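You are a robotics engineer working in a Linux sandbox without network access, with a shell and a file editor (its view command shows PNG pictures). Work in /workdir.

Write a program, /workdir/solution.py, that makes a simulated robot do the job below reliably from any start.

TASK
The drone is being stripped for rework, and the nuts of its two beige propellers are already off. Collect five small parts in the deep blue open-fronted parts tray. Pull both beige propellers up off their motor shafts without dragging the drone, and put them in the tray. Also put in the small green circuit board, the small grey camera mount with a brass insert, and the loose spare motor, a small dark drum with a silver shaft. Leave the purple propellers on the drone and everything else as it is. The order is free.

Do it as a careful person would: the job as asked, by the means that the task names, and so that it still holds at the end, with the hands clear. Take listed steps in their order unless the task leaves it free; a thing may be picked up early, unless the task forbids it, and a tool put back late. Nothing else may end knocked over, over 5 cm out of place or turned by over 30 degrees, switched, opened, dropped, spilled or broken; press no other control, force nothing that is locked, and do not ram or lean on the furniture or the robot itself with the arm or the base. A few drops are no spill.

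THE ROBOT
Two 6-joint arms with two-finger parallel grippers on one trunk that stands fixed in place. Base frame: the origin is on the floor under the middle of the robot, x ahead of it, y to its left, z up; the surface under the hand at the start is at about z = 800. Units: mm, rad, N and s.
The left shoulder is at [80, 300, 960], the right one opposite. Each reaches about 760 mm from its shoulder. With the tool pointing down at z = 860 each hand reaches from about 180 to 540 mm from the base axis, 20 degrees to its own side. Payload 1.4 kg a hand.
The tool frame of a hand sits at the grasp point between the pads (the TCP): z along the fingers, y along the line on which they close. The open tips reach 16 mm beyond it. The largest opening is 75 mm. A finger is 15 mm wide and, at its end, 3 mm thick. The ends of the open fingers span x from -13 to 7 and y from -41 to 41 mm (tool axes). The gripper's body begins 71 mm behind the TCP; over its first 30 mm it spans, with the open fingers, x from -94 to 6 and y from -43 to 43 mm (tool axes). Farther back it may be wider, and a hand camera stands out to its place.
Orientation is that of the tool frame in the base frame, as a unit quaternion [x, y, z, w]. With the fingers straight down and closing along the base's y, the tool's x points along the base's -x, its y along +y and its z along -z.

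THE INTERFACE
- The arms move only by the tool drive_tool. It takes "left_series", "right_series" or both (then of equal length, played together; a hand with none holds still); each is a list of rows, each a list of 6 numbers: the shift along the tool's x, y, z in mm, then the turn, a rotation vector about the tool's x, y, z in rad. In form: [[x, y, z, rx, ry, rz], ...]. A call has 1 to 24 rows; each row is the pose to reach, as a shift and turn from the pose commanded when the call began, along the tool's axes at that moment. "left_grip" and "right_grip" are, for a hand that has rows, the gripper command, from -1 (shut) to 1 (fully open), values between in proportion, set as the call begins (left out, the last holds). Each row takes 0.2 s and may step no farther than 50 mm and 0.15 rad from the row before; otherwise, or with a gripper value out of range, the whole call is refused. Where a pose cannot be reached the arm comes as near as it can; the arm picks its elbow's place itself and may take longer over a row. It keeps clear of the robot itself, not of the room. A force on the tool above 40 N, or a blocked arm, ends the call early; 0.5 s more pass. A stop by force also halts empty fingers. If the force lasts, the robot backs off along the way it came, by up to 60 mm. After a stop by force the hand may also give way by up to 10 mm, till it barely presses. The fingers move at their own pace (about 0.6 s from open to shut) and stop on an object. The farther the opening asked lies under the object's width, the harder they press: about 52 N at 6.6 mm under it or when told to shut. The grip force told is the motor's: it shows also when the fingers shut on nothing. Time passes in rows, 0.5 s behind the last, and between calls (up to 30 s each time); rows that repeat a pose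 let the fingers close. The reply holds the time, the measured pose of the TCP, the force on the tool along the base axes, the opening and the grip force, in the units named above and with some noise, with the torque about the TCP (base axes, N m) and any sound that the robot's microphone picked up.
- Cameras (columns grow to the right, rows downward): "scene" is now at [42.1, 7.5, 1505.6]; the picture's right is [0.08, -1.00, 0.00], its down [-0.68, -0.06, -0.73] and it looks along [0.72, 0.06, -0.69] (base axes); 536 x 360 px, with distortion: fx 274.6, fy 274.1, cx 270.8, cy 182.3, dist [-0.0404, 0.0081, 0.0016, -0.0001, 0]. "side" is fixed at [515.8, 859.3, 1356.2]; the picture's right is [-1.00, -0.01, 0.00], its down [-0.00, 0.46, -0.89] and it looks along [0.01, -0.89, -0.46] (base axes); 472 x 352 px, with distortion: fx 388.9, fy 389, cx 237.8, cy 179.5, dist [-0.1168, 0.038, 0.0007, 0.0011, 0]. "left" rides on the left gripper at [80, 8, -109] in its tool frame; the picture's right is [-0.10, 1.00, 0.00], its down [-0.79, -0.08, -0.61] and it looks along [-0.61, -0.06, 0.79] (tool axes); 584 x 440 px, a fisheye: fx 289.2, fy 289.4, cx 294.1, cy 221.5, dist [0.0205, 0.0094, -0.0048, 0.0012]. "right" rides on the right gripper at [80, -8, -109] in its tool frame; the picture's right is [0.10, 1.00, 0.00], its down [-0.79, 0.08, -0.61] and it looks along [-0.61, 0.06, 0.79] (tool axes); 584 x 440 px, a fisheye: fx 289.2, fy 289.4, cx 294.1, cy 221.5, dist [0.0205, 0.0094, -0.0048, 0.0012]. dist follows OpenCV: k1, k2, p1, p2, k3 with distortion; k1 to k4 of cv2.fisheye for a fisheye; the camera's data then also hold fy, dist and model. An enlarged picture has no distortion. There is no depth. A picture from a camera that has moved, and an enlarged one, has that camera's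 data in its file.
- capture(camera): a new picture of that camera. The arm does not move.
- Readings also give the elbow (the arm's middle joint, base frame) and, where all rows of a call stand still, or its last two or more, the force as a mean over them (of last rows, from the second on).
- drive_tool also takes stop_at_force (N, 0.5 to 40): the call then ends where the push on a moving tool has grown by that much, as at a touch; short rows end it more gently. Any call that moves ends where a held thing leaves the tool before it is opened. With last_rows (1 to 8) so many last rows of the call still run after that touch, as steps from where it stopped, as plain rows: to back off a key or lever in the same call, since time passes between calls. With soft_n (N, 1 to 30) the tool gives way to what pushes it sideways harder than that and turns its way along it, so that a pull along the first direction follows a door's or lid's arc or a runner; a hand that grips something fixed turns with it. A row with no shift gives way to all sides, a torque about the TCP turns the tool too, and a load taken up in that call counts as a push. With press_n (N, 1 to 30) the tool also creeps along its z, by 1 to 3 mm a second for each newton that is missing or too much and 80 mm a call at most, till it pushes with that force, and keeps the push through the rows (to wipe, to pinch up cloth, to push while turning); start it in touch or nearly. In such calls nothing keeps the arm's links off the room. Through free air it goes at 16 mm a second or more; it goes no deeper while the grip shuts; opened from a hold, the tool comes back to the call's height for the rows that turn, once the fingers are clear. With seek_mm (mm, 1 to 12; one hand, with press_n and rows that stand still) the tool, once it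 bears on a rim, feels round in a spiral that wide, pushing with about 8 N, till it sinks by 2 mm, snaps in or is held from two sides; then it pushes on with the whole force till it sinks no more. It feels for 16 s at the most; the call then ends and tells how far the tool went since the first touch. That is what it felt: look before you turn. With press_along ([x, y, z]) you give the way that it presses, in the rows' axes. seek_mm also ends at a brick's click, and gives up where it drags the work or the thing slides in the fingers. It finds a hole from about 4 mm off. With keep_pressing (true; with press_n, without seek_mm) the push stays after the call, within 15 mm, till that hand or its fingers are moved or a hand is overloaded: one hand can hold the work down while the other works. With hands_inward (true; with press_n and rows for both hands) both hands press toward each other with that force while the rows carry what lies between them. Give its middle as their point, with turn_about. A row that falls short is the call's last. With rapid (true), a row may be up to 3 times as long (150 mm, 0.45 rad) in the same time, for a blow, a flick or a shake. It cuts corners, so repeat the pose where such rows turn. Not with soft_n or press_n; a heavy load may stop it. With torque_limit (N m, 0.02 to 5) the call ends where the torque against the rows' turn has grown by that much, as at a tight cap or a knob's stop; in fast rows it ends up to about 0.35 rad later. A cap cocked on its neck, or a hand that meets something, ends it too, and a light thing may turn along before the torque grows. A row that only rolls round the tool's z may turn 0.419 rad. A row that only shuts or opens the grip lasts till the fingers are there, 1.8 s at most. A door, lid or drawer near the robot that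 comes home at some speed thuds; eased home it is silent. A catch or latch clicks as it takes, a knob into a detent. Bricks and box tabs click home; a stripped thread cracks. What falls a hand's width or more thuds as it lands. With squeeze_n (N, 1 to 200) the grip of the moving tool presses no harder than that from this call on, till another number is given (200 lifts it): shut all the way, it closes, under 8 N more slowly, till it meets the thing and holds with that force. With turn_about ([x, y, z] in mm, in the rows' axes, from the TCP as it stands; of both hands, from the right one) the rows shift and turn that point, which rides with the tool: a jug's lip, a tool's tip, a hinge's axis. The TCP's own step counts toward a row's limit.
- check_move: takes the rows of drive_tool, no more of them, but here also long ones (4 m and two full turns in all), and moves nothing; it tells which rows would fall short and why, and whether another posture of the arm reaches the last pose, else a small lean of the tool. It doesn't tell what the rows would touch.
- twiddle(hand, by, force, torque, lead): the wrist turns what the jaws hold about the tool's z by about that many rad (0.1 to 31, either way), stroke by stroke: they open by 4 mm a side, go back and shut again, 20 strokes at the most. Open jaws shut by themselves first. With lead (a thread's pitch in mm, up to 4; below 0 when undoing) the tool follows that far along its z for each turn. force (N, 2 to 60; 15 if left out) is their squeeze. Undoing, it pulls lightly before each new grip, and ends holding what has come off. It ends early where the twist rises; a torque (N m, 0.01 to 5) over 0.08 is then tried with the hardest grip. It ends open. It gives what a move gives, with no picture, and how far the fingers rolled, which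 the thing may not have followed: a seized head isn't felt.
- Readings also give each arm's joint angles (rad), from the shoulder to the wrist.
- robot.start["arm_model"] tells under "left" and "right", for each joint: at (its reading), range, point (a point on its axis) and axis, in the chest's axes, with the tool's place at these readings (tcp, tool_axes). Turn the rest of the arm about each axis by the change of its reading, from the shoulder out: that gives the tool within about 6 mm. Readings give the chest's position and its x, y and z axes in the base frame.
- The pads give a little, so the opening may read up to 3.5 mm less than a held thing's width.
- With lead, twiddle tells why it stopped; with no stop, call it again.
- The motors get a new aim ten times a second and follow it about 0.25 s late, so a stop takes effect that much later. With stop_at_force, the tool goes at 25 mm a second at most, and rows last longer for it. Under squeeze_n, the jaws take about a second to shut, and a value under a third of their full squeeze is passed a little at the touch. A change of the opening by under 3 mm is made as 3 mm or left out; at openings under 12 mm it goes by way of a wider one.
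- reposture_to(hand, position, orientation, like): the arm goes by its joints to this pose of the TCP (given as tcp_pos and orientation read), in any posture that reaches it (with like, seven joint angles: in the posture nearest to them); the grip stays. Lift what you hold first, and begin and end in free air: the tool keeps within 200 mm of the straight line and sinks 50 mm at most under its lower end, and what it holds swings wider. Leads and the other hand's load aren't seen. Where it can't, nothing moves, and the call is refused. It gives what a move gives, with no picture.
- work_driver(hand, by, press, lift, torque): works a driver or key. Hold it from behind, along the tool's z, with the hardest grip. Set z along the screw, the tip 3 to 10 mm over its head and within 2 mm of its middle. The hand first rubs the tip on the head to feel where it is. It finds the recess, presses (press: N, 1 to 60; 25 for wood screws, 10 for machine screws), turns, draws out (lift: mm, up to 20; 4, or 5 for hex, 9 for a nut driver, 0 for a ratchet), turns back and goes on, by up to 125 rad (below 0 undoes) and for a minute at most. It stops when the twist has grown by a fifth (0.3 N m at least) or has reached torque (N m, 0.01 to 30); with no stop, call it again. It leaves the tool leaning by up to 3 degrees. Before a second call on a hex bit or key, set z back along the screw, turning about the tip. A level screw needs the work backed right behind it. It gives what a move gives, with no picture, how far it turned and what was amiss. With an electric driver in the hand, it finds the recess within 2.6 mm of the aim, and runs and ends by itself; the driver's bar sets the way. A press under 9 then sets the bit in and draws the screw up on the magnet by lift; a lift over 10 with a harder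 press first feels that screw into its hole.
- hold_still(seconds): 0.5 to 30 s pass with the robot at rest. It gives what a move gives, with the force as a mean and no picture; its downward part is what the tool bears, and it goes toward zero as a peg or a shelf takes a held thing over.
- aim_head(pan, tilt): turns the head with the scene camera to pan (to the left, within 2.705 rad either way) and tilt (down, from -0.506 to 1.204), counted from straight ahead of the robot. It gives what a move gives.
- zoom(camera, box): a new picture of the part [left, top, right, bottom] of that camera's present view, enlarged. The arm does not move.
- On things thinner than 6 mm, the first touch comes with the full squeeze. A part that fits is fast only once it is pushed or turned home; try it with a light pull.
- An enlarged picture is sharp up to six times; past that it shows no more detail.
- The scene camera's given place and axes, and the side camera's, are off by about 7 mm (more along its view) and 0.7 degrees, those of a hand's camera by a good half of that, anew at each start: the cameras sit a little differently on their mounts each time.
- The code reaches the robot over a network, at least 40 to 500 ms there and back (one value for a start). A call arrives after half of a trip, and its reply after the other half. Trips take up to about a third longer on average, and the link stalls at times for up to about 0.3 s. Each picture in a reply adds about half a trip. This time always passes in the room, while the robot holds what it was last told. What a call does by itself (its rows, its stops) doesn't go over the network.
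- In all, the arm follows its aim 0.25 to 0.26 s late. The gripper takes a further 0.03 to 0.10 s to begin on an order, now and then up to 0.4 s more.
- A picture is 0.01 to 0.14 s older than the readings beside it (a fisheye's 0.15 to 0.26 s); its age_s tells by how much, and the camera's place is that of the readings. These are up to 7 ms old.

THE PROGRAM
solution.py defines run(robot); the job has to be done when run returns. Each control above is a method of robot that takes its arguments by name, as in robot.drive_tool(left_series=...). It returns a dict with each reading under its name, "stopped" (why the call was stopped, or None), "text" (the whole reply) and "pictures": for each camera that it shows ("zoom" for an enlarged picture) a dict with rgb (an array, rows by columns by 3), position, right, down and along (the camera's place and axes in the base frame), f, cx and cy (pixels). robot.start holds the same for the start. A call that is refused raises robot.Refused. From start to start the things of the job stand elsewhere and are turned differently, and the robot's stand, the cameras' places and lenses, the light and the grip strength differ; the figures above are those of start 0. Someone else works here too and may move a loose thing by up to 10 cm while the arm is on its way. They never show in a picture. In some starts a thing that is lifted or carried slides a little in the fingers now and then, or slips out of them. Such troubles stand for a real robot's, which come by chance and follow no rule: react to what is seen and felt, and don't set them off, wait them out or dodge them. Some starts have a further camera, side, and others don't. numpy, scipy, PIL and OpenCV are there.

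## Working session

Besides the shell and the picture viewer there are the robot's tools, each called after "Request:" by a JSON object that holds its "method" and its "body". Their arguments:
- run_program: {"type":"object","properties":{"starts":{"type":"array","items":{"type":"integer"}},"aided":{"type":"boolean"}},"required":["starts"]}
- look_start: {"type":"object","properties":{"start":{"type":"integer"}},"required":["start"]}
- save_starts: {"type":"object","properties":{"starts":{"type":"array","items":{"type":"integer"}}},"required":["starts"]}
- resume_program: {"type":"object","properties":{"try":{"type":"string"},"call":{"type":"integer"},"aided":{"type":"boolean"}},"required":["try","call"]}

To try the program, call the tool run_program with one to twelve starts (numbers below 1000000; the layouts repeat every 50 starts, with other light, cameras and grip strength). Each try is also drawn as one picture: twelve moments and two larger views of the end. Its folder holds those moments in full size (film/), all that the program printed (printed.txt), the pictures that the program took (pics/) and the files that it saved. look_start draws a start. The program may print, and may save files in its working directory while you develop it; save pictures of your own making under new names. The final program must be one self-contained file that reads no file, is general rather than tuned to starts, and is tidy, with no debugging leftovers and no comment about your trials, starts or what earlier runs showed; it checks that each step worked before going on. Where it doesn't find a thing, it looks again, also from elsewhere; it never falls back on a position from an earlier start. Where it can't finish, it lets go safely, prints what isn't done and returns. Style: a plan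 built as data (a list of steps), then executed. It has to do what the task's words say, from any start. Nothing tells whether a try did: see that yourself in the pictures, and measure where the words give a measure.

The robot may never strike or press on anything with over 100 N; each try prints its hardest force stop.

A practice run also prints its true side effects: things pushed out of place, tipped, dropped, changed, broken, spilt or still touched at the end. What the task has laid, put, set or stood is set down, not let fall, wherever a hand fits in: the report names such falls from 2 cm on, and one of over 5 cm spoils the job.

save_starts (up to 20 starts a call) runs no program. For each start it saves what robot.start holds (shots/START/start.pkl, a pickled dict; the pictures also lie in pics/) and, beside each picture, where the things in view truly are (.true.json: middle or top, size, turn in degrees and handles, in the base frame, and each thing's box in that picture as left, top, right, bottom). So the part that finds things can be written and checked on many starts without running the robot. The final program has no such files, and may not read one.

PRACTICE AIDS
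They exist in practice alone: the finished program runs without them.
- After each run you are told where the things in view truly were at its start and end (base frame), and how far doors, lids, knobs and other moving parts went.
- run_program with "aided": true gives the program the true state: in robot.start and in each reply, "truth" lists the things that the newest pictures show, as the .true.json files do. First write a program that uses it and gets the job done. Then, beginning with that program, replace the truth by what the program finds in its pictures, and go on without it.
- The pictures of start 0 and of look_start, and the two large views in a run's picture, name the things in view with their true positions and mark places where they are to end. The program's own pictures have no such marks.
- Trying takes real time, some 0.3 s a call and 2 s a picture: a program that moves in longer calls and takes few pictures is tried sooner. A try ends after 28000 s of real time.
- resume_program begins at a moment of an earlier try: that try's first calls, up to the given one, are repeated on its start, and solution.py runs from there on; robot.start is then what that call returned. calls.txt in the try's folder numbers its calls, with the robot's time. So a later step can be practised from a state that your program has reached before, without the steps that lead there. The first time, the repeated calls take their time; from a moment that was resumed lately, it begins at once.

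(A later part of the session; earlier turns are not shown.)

```bash
cd /workdir && wc -l src/*.py dev/* && cat src/10_base.py src/20_arm.py
```

```text
   358 src/10_base.py
   193 src/20_arm.py
   222 src/30_see.py
   130 src/40_room.py
   208 src/50_grasp.py
   192 src/60_job.py
   250 src/70_skills.py
    75 src/80_plan.py
     5 dev/build.sh
    39 dev/cam.py
     9 dev/edit.py
    30 dev/ex1.py
    26 dev/ex2.py
    25 dev/ex3.py
    18 dev/ex4.py
    61 dev/ex5.py
    20 dev/ex6.py
    13 dev/ex7.py
    49 dev/explore_head.py
     9 dev/g_edge.py
    19 dev/g_face.py
    14 dev/g_hub.py
    13 dev/grid.py
    35 dev/kin.py
     8 dev/layouts.py
    22 dev/lib.py
    46 dev/log.py
    23 dev/mkck.py
     8 dev/mont.py
    13 dev/r1.py
    32 dev/r2.py
    32 dev/r3.py
    47 dev/reg.py
    21 dev/replay.py
     2 dev/show.sh
    16 dev/summ.py
    19 dev/t1.py
    10 dev/t10.py
     4 dev/t11.py
    22 dev/t12.py
    19 dev/t13.py
    12 dev/t14.py
    11 dev/t15.py
    18 dev/t16.py
     4 dev/t17.py
     4 dev/t18.py
    22 dev/t19.py
    15 dev/t2.py
    10 dev/t20.py
    13 dev/t21.py
     3 dev/t22.py
    24 dev/t23.py
    28 dev/t24.py
    22 dev/t3.py
    13 dev/t4.py
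    26 dev/t5.py
    11 dev/t6.py
    23 dev/t7.py
    17 dev/t8.py
    13 dev/t9.py
  2646 total
"""Collect two beige propellers, a circuit board, a camera mount and a spare motor in the blue tray.

All places are kept in the frame of the head camera's map of the bench. A hand camera's picture is
matched against that map to tell where the hand truly is, since the motors' readings are off.
Units are mm, rad and N.
"""
import collections
import contextlib
import copy
import functools
import itertools
import re
from dataclasses import dataclass, replace

import cv2
import numpy as np
from scipy.optimize import least_squares, minimize
from scipy.spatial.distance import cdist
from scipy.spatial.transform import Rotation

BENCH, FELT, FELT_SPECKLE = 800.0, 805.0, 0.035
UP = np.array([0.0, 0.0, 1.0])
FULL_OPENING = 75.0
WORK_AREA = (200, 900), (-500, 700)
rad = np.radians


class Trouble(Exception):
    """A step did not work; the plan may look again and retry it."""


# ---------------------------------------------------------------- geometry

def unit(v):
    return np.asarray(v, float) / np.linalg.norm(v)


def heading(angle):
    return np.array([np.cos(angle), np.sin(angle), 0.0])


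def wrap(angle, period=2 * np.pi):
    return (angle + period / 2) % period - period / 2


def turn(vector):
    return cv2.Rodrigues(np.asarray(vector, float))[0]


def turn_of(matrix):
    return Rotation.from_matrix(matrix).as_rotvec()


def tool_axes(yaw, lean=0.0, side_lean=0.0):
    """Fingers down with the camera behind them, leaning toward yaw and then to the side."""
    return turn(yaw * UP) @ turn([0, -lean, 0]) @ turn([side_lean, 0, 0]) @ np.diag([-1.0, 1.0, -1.0])


@dataclass
class Pose:
    p: np.ndarray
    R: np.ndarray

    def __matmul__(self, other):
        return Pose(self.p + self.R @ other.p, self.R @ other.R)

    def inverse(self):
        return Pose(-self.R.T @ self.p, self.R.T)

    def carry(self, points):
        return np.asarray(points, float) @ self.R.T + self.p

    def local(self, points):
        return (np.asarray(points, float) - self.p) @ self.R

    def hits(self, rays, z):
        """Where rays, given along the pose's own axes, meet a level."""
        rays = rays @ self.R.T
        return self.p + rays * ((z - self.p[2]) / rays[..., 2:])

    def shifted(self, shift):
        return Pose(self.p + shift, self.R)

    def nudged(self, twist):
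        """Shifted and turned (about its own origin) along the base axes."""
        return Pose(self.p + twist[:3], turn(twist[3:]) @ self.R)

    def twist_to(self, other):
        return np.r_[other.p - self.p, turn_of(other.R @ self.R.T)]

    def line_to(self, other, step=40.0, angle=0.12):
        twist = self.twist_to(other)
        count = int(max(1, np.ceil(np.linalg.norm(twist[:3]) / step), np.ceil(np.linalg.norm(twist[3:]) / angle)))
        return [self.nudged(twist * (i + 1) / count) for i in range(count)]


def thinned(start, poses, step=36.0, angle=0.12):
    """Rows that follow a path, each as long as a row may well be."""
    fine = [pose for a, b in zip([start] + poses, poses) for pose in a.line_to(b, step / 5, angle / 5)]
    rows = [start]
    for pose, following in zip(fine, fine[1:]):
        twist = rows[-1].twist_to(following)
        if np.linalg.norm(twist[:3]) > step or np.linalg.norm(twist[3:]) > angle:
            rows.append(pose)
    return rows[1:] + [fine[-1]]


# ---------------------------------------------------------------- pictures

class View:
    """A picture with its lens and its camera's pose."""

    def __init__(self, picture):
        self.rgb = np.asarray(picture["rgb"])
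        self.height, self.width = self.rgb.shape[:2]
        u, _, vt = np.linalg.svd(np.array([picture["right"], picture["down"], picture["along"]], float).T)
        self.pose = Pose(np.array(picture["position"], float), u @ vt)
        self.focal = np.array([picture["f"], picture.get("fy", picture["f"])])
        self.middle = np.array([picture["cx"], picture["cy"]])
        self.dist = np.array(picture.get("dist", np.zeros(5)), float)
        self.fisheye = picture.get("model") == "fisheye"
        self.usable = np.ones((self.height, self.width), bool)
        if self.fisheye:
            rows, columns = np.mgrid[:self.height, :self.width]
            self.usable = np.hypot(columns - self.middle[0], rows - self.middle[1]) < 1.08 * self.focal[0]

    def placed(self, pose):
        view = copy.copy(self)
        view.pose = pose
        return view

    def reduced(self, width):
        view, scale = copy.copy(self), width / self.width
        view.rgb = cv2.resize(self.rgb, None, fx=scale, fy=scale, interpolation=cv2.INTER_AREA)
        view.height, view.width = view.rgb.shape[:2]
        view.usable = cv2.resize(self.usable.astype(np.float32), (view.width, view.height), interpolation=cv2.INTER_AREA) > 0.99
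        view.focal, view.middle = self.focal * scale, (self.middle + 0.5) * scale - 0.5
        return view

    def _fisheye_gain(self, angle):
        k, a2 = self.dist, np.minimum(angle * angle, 2.5)
        return 1 + a2 * (k[0] + a2 * (k[1] + a2 * (k[2] + a2 * k[3])))

    def _project(self, local):
        x, y, z, k = local[..., 0], local[..., 1], local[..., 2], self.dist
        if self.fisheye:
            r = np.maximum(np.hypot(x, y), 1e-9)
            angle = np.arctan2(r, z)
            gain = angle * self._fisheye_gain(angle) / r
            a, b = x * gain, y * gain
        else:
            z = np.maximum(z, 1e-3)
            x, y = x / z, y / z
            r2 = np.minimum(x * x + y * y, 4.0)
            gain = 1 + r2 * (k[0] + r2 * (k[1] + r2 * k[4]))
            a = x * gain + 2 * k[2] * x * y + k[3] * (r2 + 2 * x * x)
            b = y * gain + k[2] * (r2 + 2 * y * y) + 2 * k[3] * x * y
        return np.stack([a, b], -1) * self.focal + self.middle

    def pixels(self, points):
        return self._project(self.pose.local(points))

    def local_rays(self, pixels):
        m = (np.asarray(pixels, float) - self.middle) / self.focal
        if self.fisheye:
            angle = r = np.maximum(np.linalg.norm(m, axis=-1, keepdims=True), 1e-9)
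            for _ in range(6):
                angle = r / self._fisheye_gain(angle)
            return np.concatenate([m / r * np.sin(angle), np.cos(angle)], -1)
        rays = np.concatenate([m, np.ones_like(m[..., :1])], -1)
        for _ in range(6):
            rays[..., :2] += (pixels - self._project(rays)) / self.focal
        return rays / np.linalg.norm(rays, axis=-1, keepdims=True)

    def on_level(self, pixels, z):
        return self.pose.hits(self.local_rays(pixels), z)

    def sample(self, image, points):
        """The image's values where a 2D array of points shows, and which of them are in sight."""
        uv = np.clip(self.pixels(points), -10, 5000).astype(np.float32)
        seen = cv2.remap(self.usable.astype(np.float32), uv[..., 0], uv[..., 1], cv2.INTER_LINEAR) > 0.99
        return cv2.remap(image.astype(np.float32), uv[..., 0], uv[..., 1], cv2.INTER_LINEAR), seen


def level_grid(x_range, y_range, z, cell):
    x, y = np.meshgrid(np.arange(*x_range, cell), np.arange(*y_range, cell), indexing="ij")
    return np.stack([x, y, np.full_like(x, z)], -1).astype(float)


def blur(image, sigma):
    return cv2.GaussianBlur(image.astype(np.float32), (0, 0), sigma)


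def top_view(rgb, grid, eye, seen=None):
    """Colours over a level grid, as the picture of a camera at eye that looks straight down."""
    cell, corner = grid[1, 0, 0] - grid[0, 0, 0], grid[-1, -1]
    view = View({"rgb": np.clip(rgb, 0, 255).astype(np.uint8)[::-1, ::-1].copy(), "position": eye,
                 "right": [0, -1, 0], "down": [-1, 0, 0], "along": [0, 0, -1], "f": (eye[2] - corner[2]) / cell,
                 "cx": (corner[1] - eye[1]) / cell, "cy": (corner[0] - eye[0]) / cell})
    if seen is not None:
        view.usable = seen[::-1, ::-1].copy()
    return view


class Head:
    """The head camera. It stays as it is aimed, so that all its pictures share one frame."""

    CELL = 0.8

    def __init__(self, robot, pan, tilt):
        self.robot = robot
        robot.aim_head(pan=pan, tilt=tilt)
        self.twist = np.zeros(6)
        self.wide = self.capture()

    def mend(self, twist):
        self.twist = twist
        self.wide = self.capture()

    def _view(self, picture):
        view = View(picture)
        return view.placed(view.pose.nudged(self.twist))

    def capture(self):
        return self._view(self.robot.capture(camera="scene")["pictures"]["scene"])

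    def zoom(self, points):
        """An enlarged picture that takes in these points."""
        size = np.array([self.wide.width, self.wide.height], float)
        pixels = np.clip(self.wide.pixels(points).reshape(-1, 2), 0, size)
        half = size / 2 * np.clip((np.ptp(pixels, axis=0) / size).max(), 1 / 6, 1)
        middle = np.clip((pixels.min(0) + pixels.max(0)) / 2, half, size - half)
        reply = self.robot.zoom(camera="scene", box=np.r_[middle - half, middle + half].tolist())
        return self._view(reply["pictures"]["zoom"])

    def survey(self):
        """Enlarged pictures of the whole bench, joined to one as if the camera looked straight down."""
        wide = self.wide = self.capture()
        grid = level_grid(*WORK_AREA, BENCH, self.CELL)
        rough, _ = wide.sample(wide.rgb, grid)
        total, weights = np.zeros_like(rough), np.zeros(grid.shape[:2], np.float32)
        for tile in (tile for band in np.array_split(grid, 2) for tile in np.array_split(band, 4, axis=1)):
            view = self.zoom(tile[::10, ::10])
            rgb, seen = view.sample(view.rgb, grid)
            weight = np.minimum(cv2.distanceTransform(seen.astype(np.uint8), cv2.DIST_L2, 3), 40) ** 2
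            gain = (rough[seen].mean(0) + 1) / (rgb[seen].mean(0) + 1) if seen.any() else 1
            total += rgb * gain * weight[..., None]
            weights += weight
        return top_view((total + 1e-3 * rough) / (weights[..., None] + 1e-3), grid, wide.pose.p)


@dataclass
class Fix:
    """A camera's pose, the information matrix of its fit, and the matched rays and bench points."""
    pose: Pose
    information: np.ndarray
    rays: np.ndarray
    points: np.ndarray


def true_seat(eye, fixes, ends, length):
    """The twist that mends the head camera's height and tilt, from hand-camera fixes and a known length."""
    def misfit(x):
        mended = eye.nudged(np.r_[0, 0, x[:3], 0])
        a, b = mended.hits(eye.local(ends), ends[0][2])
        misses = [(fix.pose.nudged(twist).hits(fix.rays, fix.points[:, 2:])
                   - mended.hits(eye.local(fix.points), fix.points[:, 2:]))[:, :2].ravel()
                  for fix, twist in zip(fixes, x[3:].reshape(-1, 6))]
        return np.concatenate([[20 * (np.linalg.norm(a - b) - length), x[0] / 15, x[1] / 0.012, x[2] / 0.012]] + misses)

    scale = [1, 0.002, 0.002] + [1, 1, 1, 0.005, 0.005, 0.005] * len(fixes)
    return np.r_[0, 0, least_squares(misfit, np.zeros(len(scale)), x_scale=scale).x[:3], 0]


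class BenchMap:
    """The bench top's mottling seen from straight above; tells where a hand camera really is."""

    CELL, PATCH = 1.5, 14

    def __init__(self, survey):
        self.grid = level_grid(*WORK_AREA, BENCH, self.CELL)
        light = np.log(survey.rgb.mean(-1) + 12)
        speckle, _ = survey.sample(blur(abs(blur(light, 1.0) - blur(light, 3.0)), 6.0), self.grid)
        self.grid[speckle > FELT_SPECKLE, 2] = FELT
        self.texture, self.known = self._flatten(survey)

    def _flatten(self, view, window=np.s_[:, :]):
        grid = self.grid[window]
        grey, seen = view.sample(blur(np.log(view.rgb.mean(-1) + 12), 0.7), grid)
        blue, _ = view.sample(blueness(view.rgb), grid)
        seen &= blue < 0.1
        fine, coarse = (blur(grey * seen, s) / (blur(seen, s) + 1e-6) for s in (1.0, 6.0))
        return (np.tanh((fine - coarse) / 0.08) * seen).astype(np.float32), seen

    def _matches(self, view, reach):
        """Bench points as the view places them, and where the map has the same patches."""
        h, height = self.PATCH, view.pose.p[2] - BENCH
        near = np.linalg.norm(self.grid[..., :2] - view.pose.p[:2], axis=-1) < 3.2 * height + 60
        if height < 15 or not near.any():
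            return np.zeros((0, 3)), np.zeros((0, 3))
        rows, columns = np.flatnonzero(near.any(1)), np.flatnonzero(near.any(0))
        window = np.s_[rows[0]:rows[-1] + 1, columns[0]:columns[-1] + 1]
        texture, seen = self._flatten(view, window)
        grid, padded = self.grid[window], np.pad(self.texture[window], reach)
        whole = cv2.erode((seen & (self.known & near)[window]).astype(np.uint8), np.ones((2 * h + 1, 2 * h + 1)),
                          borderValue=0)
        stride = int(np.clip(np.sqrt(whole.sum() / 500), 5, 16))
        here, there = [], []
        for i, j in np.argwhere(whole[::stride, ::stride]) * stride:
            score = cv2.matchTemplate(padded[i - h:i + h + 2 * reach + 1, j - h:j + h + 2 * reach + 1],
                                      texture[i - h:i + h + 1, j - h:j + h + 1], cv2.TM_CCOEFF_NORMED)
            _, best, _, (b, a) = cv2.minMaxLoc(score)
            if best > 0.55 and 0 < a < 2 * reach and 0 < b < 2 * reach:
                shift = [a + peak_offset(score[a - 1:a + 2, b]) - reach, b + peak_offset(score[a, b - 1:b + 2]) - reach, 0]
                here.append(grid[i, j])
                there.append(grid[i, j] + self.CELL * np.array(shift))
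        return np.array(here), np.array(there)

    def locate(self, view, reach=28):
        """Where the camera truly is, or None."""
        guess, twist = view.pose, np.zeros(6)
        for reach, tolerance in ((reach, 4.0), (6, 2.0), (3, 1.2)):
            here, there = self._matches(view, reach)
            if len(here) < 25:
                return None
            _, agree = cv2.findHomography(here[:, :2], there[:, :2], cv2.RANSAC, tolerance)
            agree = agree.ravel() > 0
            if agree.sum() < 20:
                return None
            rays, there = view.local_rays(view.pixels(here[agree])), there[agree]

            def misfit(twist):
                return np.r_[(guess.nudged(twist).hits(rays, there[:, 2:]) - there)[:, :2].ravel(), twist[:3] / 15, twist[3:] / 0.1]

            fit = least_squares(misfit, twist, loss="soft_l1", f_scale=0.7, x_scale=[1, 1, 1, 0.01, 0.01, 0.01])
            twist = fit.x
            view = view.placed(guess.nudged(twist))
        if agree.sum() < 0.25 * len(agree) or np.linalg.norm(twist[:3]) > 45 or np.linalg.norm(twist[3:]) > 0.2:
            return None
        return Fix(view.pose, fit.jac.T @ fit.jac / 4.0, rays, there)


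def peak_offset(three):
    return 0.5 * (three[0] - three[2]) / min(three[0] - 2 * three[1] + three[2], -1e-6)


def blueness(rgb):
    """1 on the tray and the work mat, which can both be moved."""
    r, _, b = np.moveaxis(blur(rgb, 1.5), -1, 0)
    return ((b - r > 0.4 * b) & (b - r > 20)).astype(np.float32)


def tray_colour(rgb):
    """1 where a pixel has the tray's deep blue, as opposed to the work mat's sky blue."""
    r, g, b = np.moveaxis(blur(rgb, 0.7), -1, 0)
    return ((b - r > 0.27 * b) & (b - r > 12) & (g - r < 0.44 * (b - r)) & (g - r > 0.02 * (b - r))).astype(np.float32)


# ---------------------------------------------------------------- the arms

UPPER_ARM, FOREARM, WRIST_LINK, ELBOW_BEND = 264.0, 252.24, 74.0, 0.2402
WRIST_TO_TCP = np.array([44.0, 0.0, 166.3])
JOINT_LOW = np.array([-2.4, -1.45, 0.62, -1.49, -1.45, -2.0])
JOINT_HIGH = np.array([2.4, 2.0, 2.95, 1.49, 1.45, 2.0])
FINGER_CORNER = np.array([6.5, 0.0, 15.5])
FINGER_BASE = 32.0


class Arm:
    """One arm. Poses are true ones, in the map's frame, unless their name says 'read'."""

    def __init__(self, robot, side):
        self.robot, self.side = robot, side
        self.sign = 1.0 if side == "left" else -1.0
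        self.root = np.array(robot.start["chest position"]) + [60.0, 300.0 * self.sign, 0.0]
        self.reply = robot.start
        self.commanded = self.read_pose()
        self.camera = self.commanded.inverse() @ View(robot.start["pictures"][side]).pose
        # Joint offsets (6) and the map's shift and turn (6), tracked by a Kalman filter.
        self.errors = np.zeros(12)
        self.covariance = np.diag(np.r_[rad([1.0, 1.0, 1.5, 3.0, 3.0, 3.0]), [10.0] * 3, [0.01] * 3] ** 2)
        self.partner, self.located, self.pops = None, False, 0

    # -- kinematics

    def links(self, q):
        """The tool's pose, and a point and the direction of each joint's axis."""
        R, p = np.eye(3), self.root.copy()
        points, axes = [], []
        offsets = ([0, 0, 0], [20, 0, 0], [0, 0, UPPER_ARM], [-60, 0, 245], [0, 0, WRIST_LINK], [0, 0, 0])
        for angle, offset, axis in zip(q, offsets, np.eye(3)[[2, 1, 1, 1, 0, 2]]):
            p = p + R @ offset
            points.append(p)
            axes.append(R @ axis)
            R = R @ turn(axis * angle)
        return Pose(p + R @ WRIST_TO_TCP, R), np.array(points), np.array(axes)

    def joints(self, read):
        """Joint angles for a read pose; the elbow's goes below its limit where the pose is too far."""
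        wrist = read.p - read.R @ WRIST_TO_TCP - self.root
        yaw = np.arctan2(wrist[1], wrist[0])
        m = turn(-yaw * UP) @ read.R
        pitch = wrap(np.arctan2(m[0, 2], m[2, 2]) - np.pi * 0.75) + np.pi * 0.75
        r = np.hypot(wrist[0], wrist[1]) - 20 - WRIST_LINK * np.sin(pitch)
        z = wrist[2] - WRIST_LINK * np.cos(pitch)
        bend = np.arccos(np.clip((r * r + z * z - UPPER_ARM ** 2 - FOREARM ** 2) / (2 * UPPER_ARM * FOREARM), -1, 1))
        shoulder = np.arctan2(r, z) - np.arctan2(FOREARM * np.sin(bend), UPPER_ARM + FOREARM * np.cos(bend))
        elbow = bend + ELBOW_BEND
        return np.array([yaw, shoulder, elbow, pitch - shoulder - elbow,
                         -np.arcsin(np.clip(m[1, 2], -1, 1)), np.arctan2(m[1, 0], m[1, 1])])

    def _error_matrix(self, read):
        _, points, axes = self.links(self.joints(read))
        return np.hstack([np.vstack([np.cross(axes, read.p - points).T, axes.T]), np.eye(6)])

    def as_true(self, read):
        return read.nudged(self._error_matrix(read) @ self.errors)

    def as_read(self, pose):
        read = pose
        for _ in range(3):
            read = pose.nudged(-self._error_matrix(read) @ self.errors)
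        return read

    def slack(self, read):
        """How far the nearest joint is from its limit; below zero the pose is out of reach."""
        q = self.joints(read)
        return min((q - JOINT_LOW).min(), (JOINT_HIGH - q).min())

    # -- readings

    def read_pose(self):
        return Pose(np.array(self.reply[self.side + "_tcp_pos"]),
                    Rotation.from_quat(self.reply[self.side + "_orientation"]).as_matrix())

    def pose(self):
        return self.as_true(self.read_pose())

    def opening(self):
        return self.reply[self.side + "_gripper_width"]

    # -- moving

    def drive(self, reads, opening=None, **options):
        """Run through read poses, skipping any that are out of reach; raises Trouble at a refusal or a stop."""
        if opening is not None:
            options[self.side + "_grip"] = float(np.clip(2 * opening / FULL_OPENING - 1, -1, 1))
        while reads:
            steps = [self.commanded.inverse() @ read for read in reads[:24]]
            options[self.side + "_series"] = [np.r_[s.p, turn_of(s.R)].tolist() for s in steps]
            try:
                self.reply = self.partner.reply = self.robot.drive_tool(**options)
            except self.robot.Refused as refusal:
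                raise Trouble(f"a move was refused: {refusal}") from None
            self.pops += "pop" in str(self.reply.get("heard"))
            short = re.search(r"out of reach[^\n]*?row (\d+)", self.reply["text"])
            done = int(short[1]) if short else len(steps)
            self.commanded = self.read_pose() if short or self.reply["stopped"] else reads[done - 1]
            if self.reply["stopped"]:
                raise Trouble(self.reply["stopped"])
            reads = reads[done:]
            if short and reads:
                reads = self.commanded.line_to(reads[0]) + reads[1:]

    def push_by(self, shift, step=4.0):
        """Shift the aim, keeping whatever lead it has over the soft joints."""
        self.drive(self.commanded.line_to(self.commanded.shifted(shift), step))

    def glide(self, reads, step=14.0):
        """Pass through read poses, leading the soft joints on by what they lag at each."""
        if not reads:
            raise Trouble(f"the {self.side} hand cannot reach that far")
        for read in reads:
            aim = self.commanded.nudged(self.read_pose().twist_to(read))
            if np.linalg.norm(aim.p - read.p) > 30:
                raise Trouble(f"something holds the {self.side} hand back")
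            self.drive(self.commanded.line_to(aim, step, 0.08))

    def settle(self, pose, within=1.5, tries=5):
        """Bring the hand to rest at the pose."""
        target = self.as_read(pose)
        for _ in range(tries):
            miss = self.read_pose().twist_to(target)
            if np.linalg.norm(miss[:3]) < within and np.linalg.norm(miss[3:]) < 0.015:
                break
            self.glide([target], 6.0)

    def grip(self, opening, squeeze=200.0, rows=5):
        with contextlib.suppress(Trouble):
            self.drive([self.commanded] * rows, opening, squeeze_n=float(squeeze))
        return self.opening()

    # -- the hand camera

    def look(self, load=None):
        return self.own_view(self.robot.capture(camera=self.side)["pictures"][self.side], load)

    def own_view(self, picture, load=None):
        """A picture of this hand's camera, placed where the hand is, with the hand and its load masked."""
        view = View(picture)
        own, half = view.placed(self.camera), self.opening() / 2
        finger = [(x, y, z) for x, z, thick in ((8, 17, 3), (-6, 17, 3), (8, -12, 9), (8, -58, 34), (8, -73, 34), (-97, -58, 34))
                  for y in (half - 1, half + thick)]
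        body = [(x, y, z) for x, z in ((9, -62), (9, -95), (-15, -150), (-97, -62)) for y in (-46, 0, 46)]
        mask = np.zeros(view.usable.shape, np.uint8)
        for points in (np.array(finger), np.array(finger) * [1, -1, 1], body):
            cv2.fillConvexPoly(mask, cv2.convexHull(own.pixels(points).astype(np.int32)), 1)
        for pixel in () if load is None else own.pixels(load[:, :3]).astype(int):
            cv2.circle(mask, pixel.tolist(), 14, 1, -1)
        view.usable = view.usable & (cv2.dilate(mask, np.ones((7, 7))) == 0)
        return view.placed(self.pose() @ self.camera)

    def calibrate_camera(self, view):
        """Find the camera's true seat on the hand from the open fingertips, dark before a light wall."""
        own, rays = view.placed(self.camera), []
        half = self.opening() / 2 + 1.9
        for side in (-1, 1):
            u, v = own.pixels(FINGER_CORNER + [0, side * half, 0]).astype(int)
            patch = cv2.resize(view.rgb[v - 30:v + 40, u - 35:u + 35].max(-1), None, fx=4, fy=4,
                               interpolation=cv2.INTER_CUBIC)
            light, dark = np.percentile(patch, [70, 2])
            _, labels, stats, _ = cv2.connectedComponentsWithStats((patch < 0.55 * light + 0.45 * dark).astype(np.uint8))
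            finger = np.bincount(labels[-1], minlength=2)[1:].argmax() + 1
            if light < 1.8 * dark or len(stats) < 2 or not 8 < stats[finger, cv2.CC_STAT_TOP] < 230:
                return False
            rows, columns = np.nonzero(labels == finger)
            tip = np.array([columns[rows <= rows.min() + 3].mean(), rows.min()])
            rays.append(self.camera.R @ own.local_rays((tip + 0.5) / 4 - 0.5 + [u - 35, v - 30]))
        ranges = np.linalg.lstsq(np.array([-rays[0], rays[1]]).T, [0, 2 * half, 0], rcond=None)[0]
        left, right = rays[0] * ranges[0], rays[1] * ranges[1]
        seat = FINGER_CORNER - (left + right) / 2
        if np.linalg.norm(right - left - [0, 2 * half, 0]) > 3.5 or np.linalg.norm(seat - self.camera.p) > 14:
            return False
        self.camera = Pose(seat, self.camera.R)
        return True

    def correct(self, fix):
        """Take in a measured pose of the hand camera."""
        read, seen = self.read_pose(), fix.pose @ self.camera.inverse()
        lever = np.eye(6)
        lever[:3, 3:] = np.cross(np.eye(3), seen.p - fix.pose.p).T
        noise = lever @ np.linalg.inv(fix.information) @ lever.T
        noise += np.diag(np.r_[[0.01 * max(seen.p[2] - BENCH, 30)] * 3, [0.003] * 3] ** 2)
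        self.covariance += np.diag(np.r_[[0.002] * 3, [0.006] * 3, [1.0] * 3, [0.002] * 3] ** 2)
        H = self._error_matrix(read)
        gain = self.covariance @ H.T @ np.linalg.inv(H @ self.covariance @ H.T + noise)
        self.errors += gain @ (read.twist_to(seen) - H @ self.errors)
        self.covariance -= gain @ H @ self.covariance
        self.located = True
```

```bash
cd /workdir && cat src/30_see.py
```

```text
# ---------------------------------------------------------------- finding things

BLADE_LENGTH, BLADE_PITCH, HUB_HEIGHT = 65.0, rad(22), 7.0
MOUNTED_LEVEL, BELL_LEVEL, MOTOR_SPACING = BENCH + 42.0, BENCH + 38.0, 181.0
DRUM_RADIUS, DRUM_HEIGHT = 14.0, 19.0
TRAY_LENGTH, TRAY_WIDTH, TRAY_HEIGHT, TRAY_FRONT, TRAY_FLOOR = 235.0, 146.0, 125.0, 64.0, 4.0
THIRDS = np.arange(3) * 2 * np.pi / 3
RING = np.array([heading(a) for a in rad(np.arange(0, 360, 10))])


@dataclass
class Thing:
    """Something seen. Its x axis runs along its long side, or along a blade; p is on what it rests on."""
    kind: str
    p: np.ndarray
    yaw: float = 0.0
    score: float = 0.0

    @property
    def pose(self):
        return Pose(self.p, turn(self.yaw * UP))


def around(point, radius):
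    return (point[0] - radius, point[0] + radius), (point[1] - radius, point[1] + radius)


def peaks(score, least, apart):
    """Local maxima of a score picture, the best first."""
    tops = np.argwhere((score >= cv2.dilate(score, np.ones((apart, apart)))) & (score > least))
    return sorted(map(tuple, tops), key=lambda at: -score[at])


def disc(radius):
    return cv2.getStructuringElement(cv2.MORPH_ELLIPSE, (2 * radius + 1, 2 * radius + 1))


def rectangles(mask, seen, grid, least_area):
    """Middle, heading of the long side, both sides' lengths and the filled share of each blob wholly in sight."""
    cell = grid[1, 0, 0] - grid[0, 0, 0]
    hidden = cv2.dilate(np.pad(~seen[1:-1, 1:-1], 1, constant_values=True).astype(np.uint8), disc(1)) > 0
    for contour in cv2.findContours(mask.astype(np.uint8), cv2.RETR_EXTERNAL, cv2.CHAIN_APPROX_NONE)[0]:
        columns, rows = contour[:, 0].T
        area = cv2.contourArea(contour) * cell ** 2
        if area > least_area and not hidden[rows, columns].any():
            middle, sides, angle = cv2.minAreaRect(grid[rows, columns, :2].astype(np.float32))
            yield (np.r_[middle, BENCH], rad(angle + 90 * (sides[0] < sides[1])),
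                   np.sort(sides)[::-1] + cell, area / np.prod(sides))


def find_boards(view, area):
    grid = level_grid(*area, BENCH + 1.5, 0.8)
    rgb, seen = view.sample(view.rgb, grid)
    r, g, b = np.moveaxis(blur(rgb, 0.7), -1, 0)
    green = (g > 1.15 * r + 4) & (g > 1.1 * b + 3)
    mask = cv2.morphologyEx((green & seen).astype(np.uint8), cv2.MORPH_CLOSE, disc(6))
    return [Thing("board", middle, yaw, filled - abs(sides - 36).sum() / 20)
            for middle, yaw, sides, filled in rectangles(mask, seen, grid, 700) if abs(sides - 36).max() < 7]


def find_mounts(view, area):
    """Pale grey plates of the mount's size; one that shows a brass insert scores higher."""
    grid = level_grid(*area, BENCH + 2.5, 0.8)
    rgb, seen = view.sample(view.rgb, grid)
    rgb = blur(rgb, 0.7)
    pale = np.log(rgb.min(-1) + 10)
    brass = (rgb[..., 0] > 1.45 * rgb[..., 2] + 12) & (rgb[..., 1] > 1.15 * rgb[..., 2] + 6)
    grey = seen & ((rgb.min(-1) > 0.72 * rgb.max(-1)) | brass)
    found = []
    for level in np.log([140, 110, 85, 65, 50]):
        mask = cv2.morphologyEx((grey & ((pale > level) | brass)).astype(np.uint8), cv2.MORPH_OPEN, disc(3))
        for middle, yaw, sides, filled in rectangles(cv2.morphologyEx(mask, cv2.MORPH_CLOSE, disc(3)), seen, grid, 900):
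            if abs(sides - [45, 33]).max() < 6 and filled > 0.78:
                i, j = np.round((middle - grid[0, 0])[:2] / 0.8).astype(int)
                insert = brass[max(i - 28, 0):i + 29, max(j - 28, 0):j + 29].sum()
                found.append(Thing("mount", middle, yaw, filled - abs(sides - [44.5, 32.5]).sum() / 15 + (8 < insert < 200)))
    return distinct(found, 20)


def distinct(things, apart):
    kept = []
    for thing in sorted(things, key=lambda t: -t.score):
        if all(np.linalg.norm(thing.p - other.p) > apart for other in kept):
            kept.append(thing)
    return kept


def find_motors(view, area, level=BENCH + DRUM_HEIGHT):
    """Upright motors: a round spoked top at that level over a dark drum, with a bright shaft."""
    grid = level_grid(*area, level, 1.0)
    light, red = np.log(view.rgb.mean(-1) + 10), np.log(view.rgb[..., 0] + 10.0)
    flat, seen = view.sample(light, grid)
    inner, outer = (np.pad(disc(r), 18 - r).astype(np.float32) for r in (13, 18))
    rough = cv2.filter2D(flat, -1, inner / inner.sum() - (outer - inner) / (outer - inner).sum())
    rough[cv2.erode(seen.astype(np.uint8), disc(16)) == 0] = 0
    shifts, found = level_grid((-6, 6.1), (-6, 6.1), 0, 0.5).reshape(-1, 1, 3), []
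    for at in peaks(rough, 0.2, 15)[:60]:
        rim, outside = (view.sample(light, grid[at] + shifts + radius * RING)[0] for radius in (13.0, 15.3))
        edge = np.clip(rim - outside, -0.3, 0.9).mean(1)
        top = grid[at] + shifts[edge.argmax(), 0]
        facing = RING[RING @ unit((view.pose.p - top) * [1, 1, 0]) > 0.55]
        drum = np.median(view.sample(red, top + DRUM_RADIUS * facing - UP * np.arange(5.0, 13)[:, None, None])[0])
        spokes = view.sample(light, top + RING * np.arange(6.0, 11)[:, None, None])[0]
        colour = view.sample(view.rgb, top + RING * np.arange(6.0, 14)[:, None, None])[0].mean((0, 1))
        shaft = view.sample(light, top + 1.5 * RING[::6] + UP * np.arange(7.0, 13)[:, None, None])[0].max(1).mean()
        score = min(edge.max() / 0.3, (spokes.mean() - drum) / 0.8, spokes.std() / 0.2, (shaft - drum) / 1.2)
        if score > 0.7 and colour.min() > 0.72 * colour.max():
            found.append(Thing("motor", top - UP * DRUM_HEIGHT, 0.0, score))
    return distinct(found, 20)


def paleness(view):
    return np.log(view.rgb[..., :2].min(-1) + 25.0)


def fit_propeller(view, centre, yaw):
    """Refine a propeller's hub and heading from the middle lines of its blades; or None."""
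    pale, across, radii = paleness(view), np.arange(-13, 13.1, 0.5), np.arange(24.0, 57, 2)
    for _ in range(3):
        rows, misses = [], []
        for angle in yaw + THIRDS:
            along, side = heading(angle), heading(angle + np.pi / 2)
            strip, _ = view.sample(pale, centre + radii[:, None, None] * along + across[None, :, None] * side)
            for radius, line in zip(radii, strip):
                top = 18 + line[18:-18].argmax()
                floors = np.percentile(line[:top], 15), np.percentile(line[top:], 15)
                low, high = (np.flatnonzero(line < (line[top] + floor) / 2) for floor in floors)
                if line[top] - max(floors) > 0.12 and (low < top).any() and (high > top).any():
                    rows.append([side[0], side[1], radius])
                    misses.append((across[low[low < top].max()] + across[high[high > top].min()]) / 2)
        if len(rows) < 25:
            return None
        rows, misses = np.array(rows), np.array(misses)
        fit = least_squares(lambda s: np.r_[rows @ s - misses, 0.2 * s[:2]], np.zeros(3), loss="soft_l1", f_scale=0.5)
        centre, yaw = centre + [fit.x[0], fit.x[1], 0], yaw + fit.x[2]
    return (centre, yaw) if (abs(fit.fun[:-2]) < 1.5).sum() >= 28 else None


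def find_propellers(view, area, level=BENCH + HUB_HEIGHT / 2):
    """Beige three-bladed propellers lying flat at that level."""
    cell = 1.5
    grid = level_grid(*area, level, cell)
    pale, _ = view.sample(paleness(view), grid)
    offsets = level_grid((-60, 61), (-60, 61), 0, cell)
    angles = rad(np.arange(0, 360, 5))
    blades = []
    for angle in angles:
        along, across = offsets @ heading(angle), offsets @ heading(angle + np.pi / 2)
        strips = [((along > 22) & (along < 58) & (abs(across - at) < 2.2)).astype(np.float32) for at in (0, -13, 13)]
        middle, left, right = (cv2.filter2D(pale, -1, strip / strip.sum()) for strip in strips)
        blades.append(middle - np.maximum(left, right))
    scores = np.reshape(blades, (3, -1) + pale.shape).min(0)
    best, found = scores.max(0), []
    for at in peaks(best, 0.15, 21)[:12]:
        fit = fit_propeller(view, grid[at], angles[scores[:, at[0], at[1]].argmax()])
        if fit is not None:
            lines = fit[0] + np.array([heading(fit[1] + a) for a in THIRDS])[:, None] * np.arange(14.0, 40, 2)[:, None]
            r, g, b = np.median(view.sample(view.rgb, lines)[0], axis=1).T
            if ((0.82 * r < g) & (g < 1.3 * r) & (b < 1.25 * g)).all():
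                found.append(Thing("propeller", fit[0] - UP * HUB_HEIGHT / 2, fit[1], best[at]))
    return distinct(found, 25)


def tray_faces():
    """The tray's floor and walls; its x axis points to the low front."""
    x, y = TRAY_LENGTH / 2, TRAY_WIDTH / 2
    walls = (((x, y), (-x, y), TRAY_HEIGHT), ((x, -y), (-x, -y), TRAY_HEIGHT), ((-x, y), (-x, -y), TRAY_HEIGHT),
             ((x, y), (x, -y), TRAY_FRONT), ((x, y), (x, y - 11), TRAY_HEIGHT), ((x, -y), (x, 11 - y), TRAY_HEIGHT))
    return np.array([[(x, y, 0), (-x, y, 0), (-x, -y, 0), (x, -y, 0)]] +
                    [[(*a, 0), (*b, 0), (*b, top), (*a, top)] for a, b, top in walls], float)


def tray_outline(view, tray):
    """1 where the tray shows in a picture without distortion, or with little."""
    drawn = np.zeros((2 * view.height, 2 * view.width), np.uint8)
    for face in view.pixels(tray.pose.carry(tray_faces())):
        cv2.fillConvexPoly(drawn, np.round((np.clip(face, -2e3, 4e3) * 2 + 0.5) * 16).astype(np.int32), 255, shift=4)
    return cv2.resize(drawn, (view.width, view.height), interpolation=cv2.INTER_AREA) / np.float32(255)


def fit_tray(view, blue, counted, start, step, stiffness=0.0):
    """Move a tray about till its outline best covers the blue; the score is the share of counted pixels that agree."""
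    def tray_at(x):
        return Thing("tray", np.array([x[0], x[1], BENCH]), x[2] / 100)

    def misfit(x):
        wrong = (abs(tray_outline(view, tray_at(x)) - blue) * counted).sum() / ((blue * counted).sum() + 1)
        return wrong + stiffness * ((x - first) ** 2).sum()

    first = np.r_[start.p[:2], start.yaw * 100]
    fit = minimize(misfit, first, method="Nelder-Mead",
                   options=dict(initial_simplex=np.vstack([first, first + step * np.eye(3)]), xatol=0.2, fatol=1e-3))
    return replace(tray_at(fit.x), score=1 - fit.fun)


def find_tray(view):
    """The tray, from its deep blue in a picture that shows all of it; or None."""
    view = view.reduced(450)
    blue = cv2.morphologyEx(tray_colour(view.rgb), cv2.MORPH_OPEN, disc(1))
    contours = cv2.findContours(blue.astype(np.uint8), cv2.RETR_EXTERNAL, cv2.CHAIN_APPROX_NONE)[0]
    if not contours:
        return None
    blue = cv2.drawContours(np.zeros_like(blue), [max(contours, key=cv2.contourArea)], -1, 1, cv2.FILLED)
    middle = view.on_level(np.argwhere(blue).mean(0)[::-1], BENCH + TRAY_HEIGHT / 2) - UP * TRAY_HEIGHT / 2
    starts = sorted((Thing("tray", middle, yaw) for yaw in rad(np.arange(0, 180, 15))),
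                    key=lambda tray: abs(tray_outline(view, tray) - blue).sum())[:2]
    tray = max((fit_tray(view, blue, 1, replace(start, yaw=start.yaw + half), 10.0) for start in starts for half in (0, np.pi)),
               key=lambda tray: tray.score)
    return tray if tray.score > 0.85 else None


def follow_tray(view, tray):
    """The tray, from the parts of its outline that a hand's camera above it sees; None if it is not about there."""
    grid = level_grid(*around(tray.p, 300), BENCH + TRAY_HEIGHT / 2, 1.5)
    rgb, seen = view.sample(view.rgb, grid)
    view = top_view(rgb, grid, view.pose.p, seen)
    outline = (tray_outline(view, tray) > 0.5).astype(np.uint8)
    band = (cv2.morphologyEx(outline, cv2.MORPH_GRADIENT, disc(14)) > 0) & view.usable
    tray = fit_tray(view, tray_colour(view.rgb), band, tray, 4.0, 3e-4)
    return tray if tray.score > 0.8 else None
```

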